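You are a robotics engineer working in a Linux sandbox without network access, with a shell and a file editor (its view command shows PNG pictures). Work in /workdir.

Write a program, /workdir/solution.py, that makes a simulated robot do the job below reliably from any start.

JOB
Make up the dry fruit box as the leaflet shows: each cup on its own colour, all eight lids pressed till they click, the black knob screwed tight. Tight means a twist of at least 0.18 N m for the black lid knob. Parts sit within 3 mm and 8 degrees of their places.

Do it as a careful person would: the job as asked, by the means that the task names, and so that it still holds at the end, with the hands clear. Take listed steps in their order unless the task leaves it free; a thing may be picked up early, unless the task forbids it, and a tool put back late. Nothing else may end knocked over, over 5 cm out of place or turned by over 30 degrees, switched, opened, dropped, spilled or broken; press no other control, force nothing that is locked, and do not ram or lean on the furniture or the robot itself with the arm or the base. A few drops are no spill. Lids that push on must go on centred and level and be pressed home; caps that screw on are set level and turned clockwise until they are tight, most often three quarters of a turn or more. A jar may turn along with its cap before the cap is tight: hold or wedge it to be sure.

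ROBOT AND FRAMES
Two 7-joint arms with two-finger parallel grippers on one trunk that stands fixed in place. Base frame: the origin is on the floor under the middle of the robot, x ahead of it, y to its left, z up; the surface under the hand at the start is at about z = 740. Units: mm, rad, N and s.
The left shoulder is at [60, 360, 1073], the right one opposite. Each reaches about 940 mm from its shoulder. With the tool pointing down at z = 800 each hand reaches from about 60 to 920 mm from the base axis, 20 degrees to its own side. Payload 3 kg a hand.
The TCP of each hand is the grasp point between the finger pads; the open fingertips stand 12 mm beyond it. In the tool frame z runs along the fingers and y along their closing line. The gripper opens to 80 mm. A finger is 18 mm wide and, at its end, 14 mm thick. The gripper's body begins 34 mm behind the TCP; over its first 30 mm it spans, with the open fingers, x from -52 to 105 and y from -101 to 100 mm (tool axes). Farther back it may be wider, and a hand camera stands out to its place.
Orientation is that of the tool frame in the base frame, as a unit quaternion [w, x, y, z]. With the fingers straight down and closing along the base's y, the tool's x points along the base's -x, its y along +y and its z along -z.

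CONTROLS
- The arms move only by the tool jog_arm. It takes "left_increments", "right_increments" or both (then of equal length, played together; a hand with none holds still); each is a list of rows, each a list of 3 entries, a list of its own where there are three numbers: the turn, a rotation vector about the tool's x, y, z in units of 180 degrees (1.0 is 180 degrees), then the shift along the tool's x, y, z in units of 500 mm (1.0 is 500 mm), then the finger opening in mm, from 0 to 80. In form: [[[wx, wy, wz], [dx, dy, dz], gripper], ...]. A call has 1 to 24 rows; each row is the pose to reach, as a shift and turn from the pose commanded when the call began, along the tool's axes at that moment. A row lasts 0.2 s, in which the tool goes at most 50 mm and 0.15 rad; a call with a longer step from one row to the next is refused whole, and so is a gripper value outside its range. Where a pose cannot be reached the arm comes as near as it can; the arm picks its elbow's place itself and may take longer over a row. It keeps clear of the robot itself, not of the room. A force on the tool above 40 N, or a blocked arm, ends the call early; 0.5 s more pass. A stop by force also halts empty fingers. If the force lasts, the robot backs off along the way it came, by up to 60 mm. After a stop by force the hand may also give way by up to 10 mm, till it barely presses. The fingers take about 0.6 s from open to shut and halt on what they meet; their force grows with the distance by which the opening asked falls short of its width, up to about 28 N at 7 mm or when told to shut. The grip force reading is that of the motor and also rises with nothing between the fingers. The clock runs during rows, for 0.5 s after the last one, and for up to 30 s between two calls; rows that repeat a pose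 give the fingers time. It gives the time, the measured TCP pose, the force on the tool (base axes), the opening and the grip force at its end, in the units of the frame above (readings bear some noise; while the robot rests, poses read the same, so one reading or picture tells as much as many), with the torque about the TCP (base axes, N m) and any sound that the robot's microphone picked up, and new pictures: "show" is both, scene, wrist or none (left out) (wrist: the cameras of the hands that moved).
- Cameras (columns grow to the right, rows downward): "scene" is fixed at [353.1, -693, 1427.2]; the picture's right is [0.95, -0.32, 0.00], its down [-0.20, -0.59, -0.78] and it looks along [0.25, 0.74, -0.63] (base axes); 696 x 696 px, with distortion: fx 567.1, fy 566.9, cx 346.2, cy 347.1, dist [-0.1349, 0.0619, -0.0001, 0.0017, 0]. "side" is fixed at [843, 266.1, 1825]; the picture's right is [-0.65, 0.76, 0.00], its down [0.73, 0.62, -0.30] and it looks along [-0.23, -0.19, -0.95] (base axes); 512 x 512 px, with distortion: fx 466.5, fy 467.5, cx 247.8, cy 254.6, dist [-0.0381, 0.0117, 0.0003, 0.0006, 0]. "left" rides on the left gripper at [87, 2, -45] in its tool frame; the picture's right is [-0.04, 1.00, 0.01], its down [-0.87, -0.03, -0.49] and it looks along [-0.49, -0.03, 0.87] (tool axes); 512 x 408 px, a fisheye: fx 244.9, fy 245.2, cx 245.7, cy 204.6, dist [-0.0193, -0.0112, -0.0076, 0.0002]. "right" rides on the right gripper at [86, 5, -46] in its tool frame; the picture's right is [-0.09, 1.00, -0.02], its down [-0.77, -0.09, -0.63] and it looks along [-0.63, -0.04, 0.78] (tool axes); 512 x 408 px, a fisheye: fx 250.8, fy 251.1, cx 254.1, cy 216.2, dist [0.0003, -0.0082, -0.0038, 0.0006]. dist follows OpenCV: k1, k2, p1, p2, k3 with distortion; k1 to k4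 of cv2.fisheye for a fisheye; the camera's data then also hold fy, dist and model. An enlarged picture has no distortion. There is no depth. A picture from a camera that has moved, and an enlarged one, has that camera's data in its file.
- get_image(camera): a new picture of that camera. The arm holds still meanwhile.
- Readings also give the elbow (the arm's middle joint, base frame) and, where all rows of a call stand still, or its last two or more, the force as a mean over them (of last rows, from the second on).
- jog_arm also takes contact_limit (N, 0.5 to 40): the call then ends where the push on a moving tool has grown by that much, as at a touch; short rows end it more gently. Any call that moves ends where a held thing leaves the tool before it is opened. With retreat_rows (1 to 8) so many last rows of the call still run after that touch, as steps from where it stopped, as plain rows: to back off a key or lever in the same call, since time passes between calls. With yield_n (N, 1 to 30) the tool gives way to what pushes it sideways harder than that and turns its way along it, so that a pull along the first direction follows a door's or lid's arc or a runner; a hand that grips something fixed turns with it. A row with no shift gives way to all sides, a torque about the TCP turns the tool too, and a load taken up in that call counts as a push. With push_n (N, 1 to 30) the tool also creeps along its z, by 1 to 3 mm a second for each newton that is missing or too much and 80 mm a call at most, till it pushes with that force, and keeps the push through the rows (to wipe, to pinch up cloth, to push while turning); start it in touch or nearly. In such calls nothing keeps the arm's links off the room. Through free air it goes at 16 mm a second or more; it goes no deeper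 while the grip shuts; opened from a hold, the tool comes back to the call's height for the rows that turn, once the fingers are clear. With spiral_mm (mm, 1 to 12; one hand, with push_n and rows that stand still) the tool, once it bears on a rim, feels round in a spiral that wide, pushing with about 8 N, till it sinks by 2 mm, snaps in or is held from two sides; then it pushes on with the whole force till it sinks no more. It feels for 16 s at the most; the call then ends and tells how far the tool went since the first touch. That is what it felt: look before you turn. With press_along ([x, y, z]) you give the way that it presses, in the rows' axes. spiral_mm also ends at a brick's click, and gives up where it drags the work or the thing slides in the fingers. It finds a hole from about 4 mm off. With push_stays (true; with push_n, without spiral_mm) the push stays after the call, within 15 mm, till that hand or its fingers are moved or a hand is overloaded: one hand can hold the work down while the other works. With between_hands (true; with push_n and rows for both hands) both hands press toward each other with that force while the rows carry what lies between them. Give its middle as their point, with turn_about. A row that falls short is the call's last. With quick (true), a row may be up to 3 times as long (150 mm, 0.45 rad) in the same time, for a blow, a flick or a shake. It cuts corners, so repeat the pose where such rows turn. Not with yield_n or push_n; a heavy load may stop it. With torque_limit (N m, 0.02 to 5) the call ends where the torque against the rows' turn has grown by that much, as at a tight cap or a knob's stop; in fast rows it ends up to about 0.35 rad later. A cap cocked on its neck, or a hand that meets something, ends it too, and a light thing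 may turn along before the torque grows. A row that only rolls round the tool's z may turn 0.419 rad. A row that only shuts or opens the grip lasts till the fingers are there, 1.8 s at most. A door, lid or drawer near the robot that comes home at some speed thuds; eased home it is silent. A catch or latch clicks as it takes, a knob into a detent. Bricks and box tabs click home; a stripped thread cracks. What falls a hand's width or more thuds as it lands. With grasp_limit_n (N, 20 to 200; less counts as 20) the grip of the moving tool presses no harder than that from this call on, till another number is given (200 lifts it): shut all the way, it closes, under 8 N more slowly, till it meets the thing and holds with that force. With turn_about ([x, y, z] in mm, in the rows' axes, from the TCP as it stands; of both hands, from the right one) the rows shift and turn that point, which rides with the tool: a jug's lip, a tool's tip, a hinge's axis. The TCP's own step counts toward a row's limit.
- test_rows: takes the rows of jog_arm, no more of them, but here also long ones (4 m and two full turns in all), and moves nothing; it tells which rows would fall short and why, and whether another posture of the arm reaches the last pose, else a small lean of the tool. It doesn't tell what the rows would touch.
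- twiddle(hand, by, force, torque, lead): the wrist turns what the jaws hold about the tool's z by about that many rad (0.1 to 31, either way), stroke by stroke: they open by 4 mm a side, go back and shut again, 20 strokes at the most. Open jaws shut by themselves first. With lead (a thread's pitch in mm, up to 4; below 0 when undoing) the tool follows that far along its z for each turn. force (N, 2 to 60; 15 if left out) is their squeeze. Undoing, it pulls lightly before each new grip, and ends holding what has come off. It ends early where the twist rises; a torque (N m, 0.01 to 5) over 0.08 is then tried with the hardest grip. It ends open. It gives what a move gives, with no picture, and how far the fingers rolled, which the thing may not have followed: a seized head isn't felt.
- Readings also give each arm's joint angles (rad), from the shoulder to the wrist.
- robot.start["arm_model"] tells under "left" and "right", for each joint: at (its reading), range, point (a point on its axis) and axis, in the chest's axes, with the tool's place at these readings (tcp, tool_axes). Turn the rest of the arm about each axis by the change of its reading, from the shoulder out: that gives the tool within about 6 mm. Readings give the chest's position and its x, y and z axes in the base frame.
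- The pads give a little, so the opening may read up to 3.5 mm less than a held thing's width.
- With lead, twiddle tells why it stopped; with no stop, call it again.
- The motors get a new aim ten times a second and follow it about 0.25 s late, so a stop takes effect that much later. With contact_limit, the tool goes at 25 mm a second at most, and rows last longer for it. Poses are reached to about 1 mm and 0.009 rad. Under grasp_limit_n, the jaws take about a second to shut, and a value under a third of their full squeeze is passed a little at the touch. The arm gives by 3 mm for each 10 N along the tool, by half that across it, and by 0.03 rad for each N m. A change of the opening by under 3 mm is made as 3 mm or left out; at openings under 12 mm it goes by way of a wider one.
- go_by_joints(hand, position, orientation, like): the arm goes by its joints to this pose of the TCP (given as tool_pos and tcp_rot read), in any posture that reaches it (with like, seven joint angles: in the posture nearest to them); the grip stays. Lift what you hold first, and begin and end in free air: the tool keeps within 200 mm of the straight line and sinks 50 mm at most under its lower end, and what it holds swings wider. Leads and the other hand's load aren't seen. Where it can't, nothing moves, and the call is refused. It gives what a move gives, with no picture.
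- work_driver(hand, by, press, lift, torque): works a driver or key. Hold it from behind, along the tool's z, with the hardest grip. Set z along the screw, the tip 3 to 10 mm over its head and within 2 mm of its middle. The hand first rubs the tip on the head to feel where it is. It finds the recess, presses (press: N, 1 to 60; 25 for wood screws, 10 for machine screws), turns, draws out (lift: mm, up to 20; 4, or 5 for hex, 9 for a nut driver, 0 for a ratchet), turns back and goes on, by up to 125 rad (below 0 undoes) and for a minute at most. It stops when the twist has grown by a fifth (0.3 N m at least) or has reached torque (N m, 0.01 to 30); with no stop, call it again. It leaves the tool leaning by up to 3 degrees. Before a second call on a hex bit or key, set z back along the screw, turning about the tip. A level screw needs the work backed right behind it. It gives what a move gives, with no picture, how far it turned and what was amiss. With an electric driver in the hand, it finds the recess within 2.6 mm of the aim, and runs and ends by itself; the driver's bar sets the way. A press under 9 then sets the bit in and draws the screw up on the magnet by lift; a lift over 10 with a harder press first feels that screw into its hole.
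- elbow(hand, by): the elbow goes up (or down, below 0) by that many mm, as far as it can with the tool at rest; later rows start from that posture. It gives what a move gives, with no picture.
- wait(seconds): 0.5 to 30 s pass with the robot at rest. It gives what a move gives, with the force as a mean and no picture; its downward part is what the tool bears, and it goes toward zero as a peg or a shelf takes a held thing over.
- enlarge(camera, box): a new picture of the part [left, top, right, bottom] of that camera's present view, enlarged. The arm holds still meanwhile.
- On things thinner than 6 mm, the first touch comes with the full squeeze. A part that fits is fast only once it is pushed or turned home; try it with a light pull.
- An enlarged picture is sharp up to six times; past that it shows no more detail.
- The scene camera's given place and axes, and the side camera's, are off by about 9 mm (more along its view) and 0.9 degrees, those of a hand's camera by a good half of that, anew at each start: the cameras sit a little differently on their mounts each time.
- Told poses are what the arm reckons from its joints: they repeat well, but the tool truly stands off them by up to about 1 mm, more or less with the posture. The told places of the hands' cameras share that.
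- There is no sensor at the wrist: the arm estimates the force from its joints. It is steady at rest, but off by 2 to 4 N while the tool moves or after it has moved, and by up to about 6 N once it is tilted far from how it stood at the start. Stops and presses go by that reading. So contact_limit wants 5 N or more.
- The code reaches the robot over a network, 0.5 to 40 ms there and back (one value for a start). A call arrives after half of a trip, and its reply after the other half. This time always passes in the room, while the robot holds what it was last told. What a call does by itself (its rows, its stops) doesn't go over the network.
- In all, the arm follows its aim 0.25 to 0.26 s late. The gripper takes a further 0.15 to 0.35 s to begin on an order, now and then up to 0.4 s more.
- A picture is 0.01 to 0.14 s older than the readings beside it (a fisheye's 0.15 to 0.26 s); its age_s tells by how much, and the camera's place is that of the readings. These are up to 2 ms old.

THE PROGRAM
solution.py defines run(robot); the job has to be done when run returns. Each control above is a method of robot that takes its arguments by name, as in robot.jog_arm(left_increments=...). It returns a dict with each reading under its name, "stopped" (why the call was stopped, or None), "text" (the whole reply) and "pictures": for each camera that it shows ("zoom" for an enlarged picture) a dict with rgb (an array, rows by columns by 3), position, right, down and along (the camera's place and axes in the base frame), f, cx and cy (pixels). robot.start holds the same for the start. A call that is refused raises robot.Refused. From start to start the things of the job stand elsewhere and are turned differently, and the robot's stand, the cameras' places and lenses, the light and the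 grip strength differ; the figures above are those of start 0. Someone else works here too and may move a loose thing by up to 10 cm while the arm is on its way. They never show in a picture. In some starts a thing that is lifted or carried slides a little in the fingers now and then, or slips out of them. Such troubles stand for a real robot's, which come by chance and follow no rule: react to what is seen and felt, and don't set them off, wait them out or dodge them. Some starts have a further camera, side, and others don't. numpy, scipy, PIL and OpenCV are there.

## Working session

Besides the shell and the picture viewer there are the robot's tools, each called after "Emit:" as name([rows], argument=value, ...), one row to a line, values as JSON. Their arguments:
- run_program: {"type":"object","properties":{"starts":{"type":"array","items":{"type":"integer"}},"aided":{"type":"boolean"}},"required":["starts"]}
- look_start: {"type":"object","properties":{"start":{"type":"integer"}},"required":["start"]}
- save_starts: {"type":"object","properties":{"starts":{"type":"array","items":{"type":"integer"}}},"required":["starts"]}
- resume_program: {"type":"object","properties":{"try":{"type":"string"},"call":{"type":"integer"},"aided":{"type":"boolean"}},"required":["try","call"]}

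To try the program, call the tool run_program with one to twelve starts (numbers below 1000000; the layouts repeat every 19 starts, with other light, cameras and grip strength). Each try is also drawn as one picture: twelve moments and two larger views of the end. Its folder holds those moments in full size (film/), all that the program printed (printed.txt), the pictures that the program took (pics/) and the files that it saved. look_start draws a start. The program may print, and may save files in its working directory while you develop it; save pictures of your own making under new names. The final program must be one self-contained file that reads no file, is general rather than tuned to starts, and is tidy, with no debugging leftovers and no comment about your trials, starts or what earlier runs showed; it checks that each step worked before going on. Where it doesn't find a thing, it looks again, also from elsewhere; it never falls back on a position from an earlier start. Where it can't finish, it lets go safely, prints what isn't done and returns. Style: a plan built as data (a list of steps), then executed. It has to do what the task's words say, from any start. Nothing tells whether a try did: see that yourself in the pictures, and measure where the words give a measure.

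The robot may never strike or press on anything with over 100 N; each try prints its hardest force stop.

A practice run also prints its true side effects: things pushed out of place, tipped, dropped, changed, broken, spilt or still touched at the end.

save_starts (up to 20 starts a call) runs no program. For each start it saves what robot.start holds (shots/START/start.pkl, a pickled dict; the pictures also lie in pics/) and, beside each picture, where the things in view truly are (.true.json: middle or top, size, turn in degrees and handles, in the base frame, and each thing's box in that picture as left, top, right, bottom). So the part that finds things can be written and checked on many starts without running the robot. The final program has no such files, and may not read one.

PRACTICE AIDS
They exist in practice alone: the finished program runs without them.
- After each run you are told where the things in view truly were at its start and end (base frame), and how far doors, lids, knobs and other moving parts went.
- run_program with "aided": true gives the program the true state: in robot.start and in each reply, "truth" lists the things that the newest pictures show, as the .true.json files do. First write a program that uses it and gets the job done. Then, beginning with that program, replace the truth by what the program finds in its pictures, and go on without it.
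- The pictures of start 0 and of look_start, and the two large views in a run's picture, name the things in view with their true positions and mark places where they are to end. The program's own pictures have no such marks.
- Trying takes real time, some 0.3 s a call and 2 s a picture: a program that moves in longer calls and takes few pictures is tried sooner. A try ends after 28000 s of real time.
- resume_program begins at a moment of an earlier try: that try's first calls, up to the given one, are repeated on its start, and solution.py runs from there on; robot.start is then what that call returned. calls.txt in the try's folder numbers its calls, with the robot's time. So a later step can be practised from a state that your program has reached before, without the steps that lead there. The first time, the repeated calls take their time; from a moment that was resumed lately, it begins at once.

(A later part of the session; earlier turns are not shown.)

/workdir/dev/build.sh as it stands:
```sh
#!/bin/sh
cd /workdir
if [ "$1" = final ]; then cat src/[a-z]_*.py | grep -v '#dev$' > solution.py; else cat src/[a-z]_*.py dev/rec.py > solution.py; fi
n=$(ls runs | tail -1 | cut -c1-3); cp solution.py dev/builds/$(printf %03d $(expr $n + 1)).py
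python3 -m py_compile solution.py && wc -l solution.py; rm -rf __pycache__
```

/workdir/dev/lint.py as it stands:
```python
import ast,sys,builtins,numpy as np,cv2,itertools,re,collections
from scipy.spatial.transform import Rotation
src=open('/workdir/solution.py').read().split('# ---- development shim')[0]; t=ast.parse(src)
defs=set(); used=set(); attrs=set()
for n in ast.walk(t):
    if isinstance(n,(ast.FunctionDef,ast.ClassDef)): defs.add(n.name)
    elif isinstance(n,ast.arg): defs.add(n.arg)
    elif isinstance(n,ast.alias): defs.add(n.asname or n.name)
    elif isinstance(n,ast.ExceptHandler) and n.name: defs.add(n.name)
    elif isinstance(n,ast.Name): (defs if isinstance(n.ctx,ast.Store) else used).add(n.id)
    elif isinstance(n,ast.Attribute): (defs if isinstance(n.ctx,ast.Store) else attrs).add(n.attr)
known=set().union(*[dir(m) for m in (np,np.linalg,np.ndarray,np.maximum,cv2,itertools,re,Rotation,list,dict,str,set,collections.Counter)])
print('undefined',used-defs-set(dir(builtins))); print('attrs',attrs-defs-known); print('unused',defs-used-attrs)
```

Emit:
run_program(starts=[60012,60014,60017,60018])

```text
start 60012: the program ran to its end; ended at 1096 s after 516 calls; force stops 0; side effects: none; picture: runs/040_start60012/film.png
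truly, at the start (base frame, mm): red cashew cup middle [590.0, 9.0, 766.0], turned 31.0 degrees; blue almond cup middle [687.0, -103.0, 766.0], turned -134.0 degrees; yellow raisin cup middle [526.0, -11.0, 766.0], turned 65.0 degrees; purple pistachio cup middle [597.0, -102.0, 766.0], turned -141.0 degrees; orange cardamom cup middle [499.0, -97.0, 766.0], turned 113.0 degrees; green melon seed cup middle [575.0, 89.0, 766.0], turned 124.0 degrees; white date cup middle [692.0, 42.0, 766.0], turned 136.0 degrees; brass knob collar middle [424.0, 130.0, 755.0], turned 117.0 degrees; small clear cup lid middle [653.0, 383.0, 761.0], turned -137.0 degrees; small clear cup lid middle [571.0, 384.0, 761.0], turned 136.0 degrees; small clear cup lid middle [383.0, 573.0, 761.0], turned 40.0 degrees; small clear cup lid middle [432.0, 474.0, 761.0], turned 130.0 degrees; small clear cup lid middle [439.0, 388.0, 761.0], turned -36.0 degrees; small clear cup lid middle [445.0, 285.0, 761.0], turned 11.0 degrees; small clear cup lid middle [447.0, 199.0, 761.0], turned -14.0 degrees; large window lid middle [564.0, 549.0, 766.0], turned -2.0 degrees
truly, at the end (base frame, mm): red cashew cup middle [604.0, 244.0, 770.0], turned 45.0 degrees; blue almond cup middle [666.0, 251.0, 770.0], turned -118.0 degrees; yellow raisin cup middle [640.0, 194.0, 770.0], turned 8.0 degrees; purple pistachio cup middle [578.0, 188.0, 770.0], turned -85.0 degrees; orange cardamom cup middle [542.0, 238.0, 770.0], turned 115.0 degrees; green melon seed cup middle [568.0, 295.0, 770.0], turned 64.0 degrees; white date cup middle [630.0, 301.0, 770.0], turned 39.0 degrees; brass knob collar middle [424.0, 130.0, 755.0], turned 117.0 degrees; small clear cup lid middle [666.0, 251.0, 794.0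], turned -155.0 degrees; small clear cup lid middle [604.0, 244.0, 794.0], turned -162.0 degrees; small clear cup lid middle [568.0, 295.0, 794.0], turned 60.0 degrees; small clear cup lid middle [542.0, 238.0, 794.0], turned -8.0 degrees; small clear cup lid middle [578.0, 188.0, 794.0], turned -20.0 degrees; small clear cup lid middle [630.0, 301.0, 794.0], turned -155.0 degrees; small clear cup lid middle [640.0, 194.0, 794.0], turned -56.0 degrees; large window lid middle [564.0, 549.0, 766.0], turned -2.0 degrees

start 60014: the program ran to its end; ended at 1223 s after 617 calls; force stops 1, the hardest at 40 N; side effects: none; picture: runs/040_start60014/film.png
truly, at the start (base frame, mm): red cashew cup middle [671.0, -255.0, 761.0], turned -171.0 degrees; blue almond cup middle [833.0, 83.0, 761.0], turned -164.0 degrees; yellow raisin cup middle [687.0, -178.0, 761.0], turned 92.0 degrees; purple pistachio cup middle [649.0, 395.0, 761.0], turned -111.0 degrees; orange cardamom cup middle [557.0, -42.0, 761.0], turned 100.0 degrees; green melon seed cup middle [726.0, -330.0, 761.0], turned -179.0 degrees; white date cup middle [668.0, -439.0, 761.0], turned 173.0 degrees; brass knob collar middle [509.0, -103.0, 749.0], turned -94.0 degrees; small clear cup lid middle [634.0, 189.0, 756.0], turned -6.0 degrees; small clear cup lid middle [745.0, 130.0, 756.0], turned -132.0 degrees; small clear cup lid middle [573.0, -207.0, 756.0], turned -80.0 degrees; small clear cup lid middle [639.0, 277.0, 756.0], turned 78.0 degrees; small clear cup lid middle [786.0, -239.0, 756.0], turned -158.0 degrees; small clear cup lid middle [577.0, 82.0, 756.0], turned -150.0 degrees; small clear cup lid middle [745.0, -407.0, 756.0], turned -122.0 degrees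; large window lid middle [800.0, 269.0, 760.0], turned 170.0 degrees
truly, at the end (base frame, mm): red cashew cup middle [731.0, -38.0, 765.0], turned 174.0 degrees; blue almond cup middle [795.0, -51.0, 765.0], turned -93.0 degrees; yellow raisin cup middle [751.0, -99.0, 765.0], turned -110.0 degrees; purple pistachio cup middle [688.0, -86.0, 765.0], turned -72.0 degrees; orange cardamom cup middle [667.0, -24.0, 765.0], turned 77.0 degrees; green melon seed cup middle [710.0, 24.0, 765.0], turned -71.0 degrees; white date cup middle [774.0, 12.0, 765.0], turned -137.0 degrees; brass knob collar middle [509.0, -103.0, 749.0], turned -94.0 degrees; small clear cup lid middle [667.0, -24.0, 789.0], turned 55.0 degrees; small clear cup lid middle [731.0, -38.0, 789.0], turned -50.0 degrees; small clear cup lid middle [688.0, -86.0, 789.0], turned 171.0 degrees; small clear cup lid middle [774.0, 12.0, 789.0], turned 137.0 degrees; small clear cup lid middle [751.0, -99.0, 789.0], turned 71.0 degrees; small clear cup lid middle [795.0, -51.0, 789.0], turned -138.0 degrees; small clear cup lid middle [710.0, 24.0, 789.0], turned -145.0 degrees; large window lid middle [800.0, 269.0, 760.0], turned 170.0 degrees

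start 60017: the program ran to its end; ended at 1137 s after 574 calls; force stops 0; side effects: none; picture: runs/040_start60017/film.png
truly, at the start (base frame, mm): red cashew cup middle [650.0, -103.0, 758.0], turned -107.0 degrees; blue almond cup middle [590.0, -158.0, 758.0], turned 139.0 degrees; yellow raisin cup middle [459.0, 96.0, 758.0], turned 152.0 degrees; purple pistachio cup middle [474.0, 330.0, 758.0], turned 69.0 degrees; orange cardamom cup middle [604.0, -354.0, 752.0], turned 178.0 degrees; green melon seed cup middle [620.0, 196.0, 758.0], turned 47.0 degrees; white date cup middle [522.0, -149.0, 758.0], turned -118.0 degrees; brass knob collar middle [409.0, -311.0, 747.0], turned 128.0 degrees; small clear cup lid middle [491.0, 177.0, 753.0], turned -146.0 degrees; small clear cup lid middle [679.0, -308.0, 753.0], turned -63.0 degrees; small clear cup lid middle [461.0, 488.0, 749.0], turned -54.0 degrees; small clear cup lid middle [697.0, 214.0, 753.0], turned 97.0 degrees; small clear cup lid middle [514.0, 257.0, 753.0], turned 159.0 degrees; small clear cup lid middle [592.0, -265.0, 753.0], turned -44.0 degrees; small clear cup lid middle [724.0, -126.0, 753.0], turned -41.0 degrees; large window lid middle [664.0, 380.0, 757.0], turned -36.0 degrees
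truly, at the end (base frame, mm): red cashew cup middle [629.0, 62.0, 761.0], turned -100.0 degrees; blue almond cup middle [687.0, 58.0, 761.0], turned 129.0 degrees; yellow raisin cup middle [655.0, 10.0, 761.0], turned 90.0 degrees; purple pistachio cup middle [597.0, 14.0, 761.0], turned 111.0 degrees; orange cardamom cup middle [570.0, 65.0, 761.0], turned 77.0 degrees; green melon seed cup middle [603.0, 114.0, 761.0], turned 36.0 degrees; white date cup middle [661.0, 110.0, 761.0], turned 118.0 degrees; brass knob collar middle [409.0, -311.0, 747.0], turned 128.0 degrees; small clear cup lid middle [687.0, 58.0, 783.0], turned -141.0 degrees; small clear cup lid middle [661.0, 110.0, 783.0], turned -133.0 degrees; small clear cup lid middle [603.0, 114.0, 783.0], turned 172.0 degrees; small clear cup lid middle [629.0, 62.0, 783.0], turned -176.0 degrees; small clear cup lid middle [597.0, 14.0, 783.0], turned 177.0 degrees; small clear cup lid middle [570.0, 65.0, 783.0], turned -25.0 degrees; small clear cup lid middle [655.0, 10.0, 783.0], turned -50.0 degrees; large window lid middle [664.0, 380.0, 757.0], turned -36.0 degrees

start 60018: the program ran to its end; ended at 1140 s after 589 calls; force stops 0; side effects: none; picture: runs/040_start60018/film.png
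truly, at the start (base frame, mm): red cashew cup middle [637.0, 197.0, 759.0], turned -62.0 degrees; blue almond cup middle [487.0, -253.0, 759.0], turned -51.0 degrees; yellow raisin cup middle [607.0, 99.0, 759.0], turned -38.0 degrees; purple pistachio cup middle [816.0, 29.0, 759.0], turned 11.0 degrees; orange cardamom cup middle [685.0, -508.0, 759.0], turned -68.0 degrees; green melon seed cup middle [591.0, -333.0, 759.0], turned 29.0 degrees; white date cup middle [743.0, -282.0, 759.0], turned -165.0 degrees; brass knob collar middle [515.0, -149.0, 749.0], turned -49.0 degrees; small clear cup lid middle [601.0, -234.0, 755.0], turned -15.0 degrees; small clear cup lid middle [702.0, 34.0, 755.0], turned 69.0 degrees; small clear cup lid middle [601.0, 356.0, 749.0], turned -19.0 degrees; small clear cup lid middle [681.0, -348.0, 755.0], turned -83.0 degrees; small clear cup lid middle [552.0, -57.0, 755.0], turned 5.0 degrees; small clear cup lid middle [599.0, 24.0, 755.0], turned -47.0 degrees; small clear cup lid middle [463.0, -443.0, 755.0], turned -11.0 degrees; large window lid middle [780.0, 195.0, 759.0], turned -47.0 degrees
truly, at the end (base frame, mm): red cashew cup middle [703.0, -101.0, 763.0], turned 107.0 degrees; blue almond cup middle [760.0, -114.0, 763.0], turned -70.0 degrees; yellow raisin cup middle [721.0, -156.0, 763.0], turned 64.0 degrees; purple pistachio cup middle [664.0, -143.0, 763.0], turned 54.0 degrees; orange cardamom cup middle [647.0, -89.0, 763.0], turned 146.0 degrees; green melon seed cup middle [686.0, -46.0, 763.0], turned 130.0 degrees; white date cup middle [742.0, -59.0, 763.0], turned -111.0 degrees; brass knob collar middle [515.0, -149.0, 749.0], turned -49.0 degrees; small clear cup lid middle [664.0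, -143.0, 785.0], turned 119.0 degrees; small clear cup lid middle [703.0, -101.0, 785.0], turned 101.0 degrees; small clear cup lid middle [686.0, -46.0, 785.0], turned 81.0 degrees; small clear cup lid middle [647.0, -89.0, 785.0], turned 128.0 degrees; small clear cup lid middle [760.0, -114.0, 785.0], turned 8.0 degrees; small clear cup lid middle [721.0, -156.0, 785.0], turned 154.0 degrees; small clear cup lid middle [742.0, -59.0, 785.0], turned -170.0 degrees; large window lid middle [780.0, 195.0, 759.0], turned -47.0 degrees
```

```bash
cd /workdir; cp dev/final_036.py solution.py; for r in 60012 60014 60017 60018; do echo == $r; grep 'UPS\|TROUBLE\|FAILED\|The box\|Trace\|thud' runs/040_start$r/printed.txt | cut -c1-150 ; done; f=runs/040_start60014/printed.txt; n=$(grep -n 'passed its limit at 40' $f | head -1 | cut -d: -f1); sed -n "$((n-16)),$((n+4))p" $f | cut -c1-260
```

```text
== 60012
UPS []
FLIP FAILED it is no longer seen where it was
TROUBLE lid of the purple cup the fingers did not close on it
TROUBLE lid of the purple cup it is no longer seen where it was
UPS [(array([418., 264., 776.]), array([-0.35, -0.4 , -0.84]))]
FLIP FAILED it is no longer seen where it was
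UPS [(array([570., -66., 776.]), array([ 0.5 , -0.04, -0.86]))]
The box
== 60014
UPS [(array([ 652., -179.,  769.]), array([ 0.1 ,  0.5 , -0.86]))]
UPS [(array([585.,  19., 772.]), array([ 0.52,  0.05, -0.86]))]
UPS [(array([589.,  36., 767.]), array([-0.4 ,  0.3 , -0.87]))]
TROUBLE lid of the orange cup it is no longer seen where it was
UPS [(array([575., 113., 772.]), array([ 0.38,  0.36, -0.85]))]
UPS [(array([ 513., -184.,  770.]), array([ 0.5 ,  0.04, -0.86]))]
The box
== 60017
UPS [(array([480.,   5., 764.]), array([-0.35, -0.37, -0.86]))]
UPS [(array([464., 197., 771.]), array([-0.,  0., -1.]))]
UPS [(array([479., 189., 768.]), array([-0.33,  0.39, -0.86]))]
UPS [(array([ 490., -115.,  770.]), array([-0.01,  0.01, -1.  ]))]
UPS [(array([ 486., -133.,  769.]), array([-0.01,  0.  , -1.  ]))]
The box
== 60018
UPS [(array([596.,  69., 771.]), array([ 0.34,  0.39, -0.86]))]
UPS [(array([568.,  63., 769.]), array([ 0.4 , -0.34, -0.85]))]
UPS [(array([ 577., -267.,  771.]), array([-0.37,  0.38, -0.85]))]
UPS [(array([ 571., -267.,  769.]), array([-0.33,  0.42, -0.84]))]
UPS [(array([597.,  81., 768.]), array([ 0.46, -0.19, -0.87]))]
The box
track box [-0.5  0.1  0.5] -0.3 0.81
STEP lid of the purple cup
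route right 0.0 final gaps 72.9 7.6 0 0 0
  #280 519.0 l [328.5, 539.8, 1098.8] F [-0.1, -2.0, -0.2] Tz -0.05 w 80.0 0.0  
  #281 522.5 r [572.8, -207.5, 828.1] F [-0.2, -1.7, 0.7] Tz 0.03 w 80.0 0.0  
  #282 enlarge
    ex lid  [ 573.8 -205.8  742.3] 0 0.98 [148. 127. 114.] True True True
FLIP 3.7430810115705215
  #283 528.0 r [572.3, -207.7, 819.0] F [-0.5, -3.2, 0.2] Tz -0.03 w 80.0 0.1  
  #284 529.3 r [572.4, -207.5, 786.3] F [-0.6, -1.4, 1.3] Tz -0.06 w 80.0 0.2  
  #285 531.0 r [572.4, -207.2, 758.2] F [1.4, -2.4, 1.9] Tz -0.02 w 80.0 0.1 {'contact_limit': 7} 
  #286 533.0 r [572.5, -207.3, 758.2] F [0.6, -2.4, 2.8] Tz 0.0 w 61.9 29.3  
grip -1.0 [-0.7  1.2  0.5]
  #287 534.4 r [572.4, -207.3, 781.3] F [0.4, -2.0, -0.6] Tz 0.02 w 61.9 29.5  
  #288 539.4 r [572.1, 60.3, 829.5] F [0.5, -0.2, -0.2] Tz -0.26 w 61.9 29.6  
  #289 541.8 r [571.8, 60.8, 781.6] F [1.4, 0.5, 1.0] Tz -0.36 w 61.9 29.3 {'contact_limit': 7} 
  #290 542.9 r [571.8, 60.7, 781.4] F [1.3, 1.3, 0.1] Tz -0.34 w 70.9 0.0  ['stops so far: 1, the hardest at 40 N', 'stopped in row 1 (right hand): the force on the tool passed its limit at 40 N (the readings are from after the stop); the commanded pose is now
  #291 544.2 r [572.1, 60.6, 844.2] F [0.7, 0.8, -0.3] Tz -0.33 w 70.9 0.1  ['stops so far: 1, the hardest at 40 N']
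  #292 545.4 r [572.1, 60.6, 844.2] F [0.5, 1.2, -0.4] Tz -0.34 w 80.0 0.1  ['stops so far: 1, the hardest at 40 N']
  #293 550.7 r [367.8, -443.2, 1077.9] F [0.6, 0.7, 0.2] Tz -0.17 w 80.0 0.1  ['stops so far: 1, the hardest at 40 N']
  #294 552.2 r [329.0, -539.8, 1100.7] F [1.8, -1.6, 0.2] Tz -0.04 w 80.0 0.0  ['stops so far: 1, the hardest at 40 N']
```

```bash
cd /workdir; dev/build.sh final; python3 dev/lint.py; cp solution.py dev/final_041.py; rm -rf dev/src_041; cp -r src dev/src_041; diff dev/final_036.py solution.py; grep -n 'print(\|open(\|truth\|#dev' solution.py; awk 'length>135' solution.py | wc -l; head -30 solution.py
```

```text
1701 solution.py
undefined set()
attrs {'Refused', 'get_image', 'jog_arm', 'enlarge'}
unused {'screw_on', '_', 'set_in', '__init__', 'click_on', '__str__', 'run', 'slip_on'}
374a375
>     below: tuple = ()       # the rings that show from below, where they are others
377a379,380
>         if self.below and eye[2] < 0:
>             return Shape(self.below).outline(eye)
434a438,442
>     def upturned(self):
>         """Whether it is a small lid that has to be held by its rim."""
>         return self.kind == "lid" and self.tilt > .85
> 
>     @property
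599a608,609
> ON_ITS_KNOB = 2.58      # the tilt of a small lid that lies upside down
> ON_EDGE = 1.05          # a tilt from which it drops the right way up
616c626,627
<                       solids=((0, 0, 7, 8.5, 23),), flanks=((7, 9, 22),)),
---
>                       solids=((0, 0, 7, 8.5, 23),), flanks=((7, 9, 22),),
>                       below=((0, 0, 29.2, 0), *[(0, 0, 6.6, 7.5)] * 3)),
651a663,672
> def grasp(thing):
>     """The thing's width where the fingers take it, and the heights between which they do."""
>     kind = KINDS[thing.kind]
>     return np.array((59., -4, 12.5) if thing.upturned else (kind.width, *kind.hold)) * thing.scale
> 
> 
> def on_edge(thing):
>     return thing.upturned and thing.tilt < ON_EDGE + .2
> 
> 
662,665c683,685
<     """Points round the lower and upper edge of the thing's widest part."""
<     radius, top = KINDS[thing.kind].bulk[0]
<     ring = radius * heading(turns(16))
<     return carried(thing.T, np.vstack([ring, ring + UP * top]) * thing.scale)
---
>     """Points round the edges on which the thing can rest."""
>     rings = [radius * heading(turns(16)) + UP * height for radius, top in KINDS[thing.kind].bulk for height in (0, top)]
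>     return carried(thing.T, np.vstack(rings) * thing.scale)
748a769,777
> def right_way_up(lid, guess, view):
>     """The lid, or one that lies upside down near the guess if that fits clearly better."""
>     others = map(guess.turned_to, leanings(ON_ITS_KNOB, 12) + leanings(ON_ITS_KNOB - .5, 20))
>     upturned = settle(guess.turned_to(-UP), view, leeway(15, 8, .2), others, 12.)
>     in_full_view = len(upturned.trace(view)[0]) > 90 and upturned.axis @ unit(upturned.hub - view.T[:3, 3]) > .4
>     better = upturned.match > max(lid.match + .18, .88) and upturned.tilt > ON_ITS_KNOB - .6
>     return upturned if in_full_view and better else lid
> 
> 
955a985,987
>         if thing.kind == "lid" and self.done and thing.part in self.lacking():
>             middle, = guess.along_sight(view, [0 if self.in_box(guess.hub) else self.board + 14 - guess.hub[2]])
>             thing = right_way_up(thing, middle, view)
961c993
<         looks_right = {"knob": blackness(tint) > .3, "lid": hsv(tint)[1] < .45 or self.in_box(thing.hub),
---
>         looks_right = {"knob": blackness(tint) > .3, "lid": hsv(tint)[1] < .45 or thing.upturned or self.in_box(thing.hub),
1145c1177
<         low, high = np.array(KINDS[thing.kind].hold) * thing.scale
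---
>         _, low, high = grasp(thing)
1187a1220,1221
>         if thing.upturned:
>             pitches = (.12, .25, 1.55, 1.7, 2.05, 2.15, 2.35, ON_ITS_KNOB)
1219c1253
<         opening = KINDS[thing.kind].width * thing.scale + (3 if seat else 8)
---
>         opening = grasp(thing)[0] + (3 if seat else 8)
1266a1301,1302
>         if thing.upturned:
>             axes = leanings(ON_EDGE, 4) + leanings(ON_ITS_KNOB, 4)
1285c1321
<             rests = np.array([self.join(stop, puts).cost for stop in stops])
---
>             rests = np.array([0. if on_edge(place) else self.join(stop, puts).cost for place, stop in zip(places, stops)])
1357c1393
<         return bool(self.load) and self.arm.width > KINDS[self.load.kind].width * self.load.scale - 7 and self.arm.squeeze > 8
---
>         return bool(self.load) and self.arm.width > grasp(self.held)[0] - 7 and self.arm.squeeze > 8
1394c1430
<         return min(things, key=lambda thing: (len(thing.snags) // 2, norm(thing.foot - bench.box.foot)))
---
>         return min(things, key=lambda thing: (len(thing.snags) // 2, thing.fallen, norm(thing.foot - bench.box.foot)))
1407a1444
>             above = thing.upturned and bench.look_down(thing.hub, 220, 60)      # the hovering hand sees it edge on
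1410c1447
<             seen = bench.examine(thing, self.arm.look(thing.hub, girth(thing) + 24))
---
>             seen = bench.examine(thing, above or self.arm.look(thing.hub, girth(thing) + 24))
1429c1466
<         arm, width = self.arm, KINDS[thing.kind].width * thing.scale
---
>         arm, width = self.arm, grasp(thing)[0]
1474c1511
<         arm.move(arm.aim, opening=KINDS[thing.kind].width * thing.scale + spare, rest=4)
---
>         arm.move(arm.aim, opening=grasp(thing)[0] + spare, rest=4)
1478a1516,1517
>         if on_edge(thing):
>             return self.bench.on_board(thing.turned_to(UP).moved(-.85 * girth(thing) * thing.axis))
1505c1544,1545
<             self.check_grip()
---
>             if not thing.upturned:
>                 self.check_grip()
1610:        print(f"knob: twist {twist:.2f} N m")
1683:                print(f"{name}: {trouble}")
1696:        print("The box is made up.")
1698:        print(f"Stopped: {trouble}. Not done: {', '.join(map(str, steps))}.")
0
"""Makes up the dry fruit box: cups and their lids, the window lid, the collar and the knob."""
import itertools
import re
from collections import Counter
from contextlib import contextmanager, suppress
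from copy import copy
from dataclasses import dataclass, replace
from functools import lru_cache

import cv2
import numpy as np
from scipy.ndimage import maximum_filter1d
from scipy.optimize import linear_sum_assignment
from scipy.spatial.transform import Rotation

# ---------------------------------------------------------------- geometry

UP = np.array([0., 0., 1.])
FINGERS_DOWN = np.diag([-1., 1., -1.])


class Trouble(Exception):
    """A step did not work; it may on another attempt."""


class DeadEnd(Exception):
    """The job cannot go on."""


def pose(position, axes=np.eye(3)):
```

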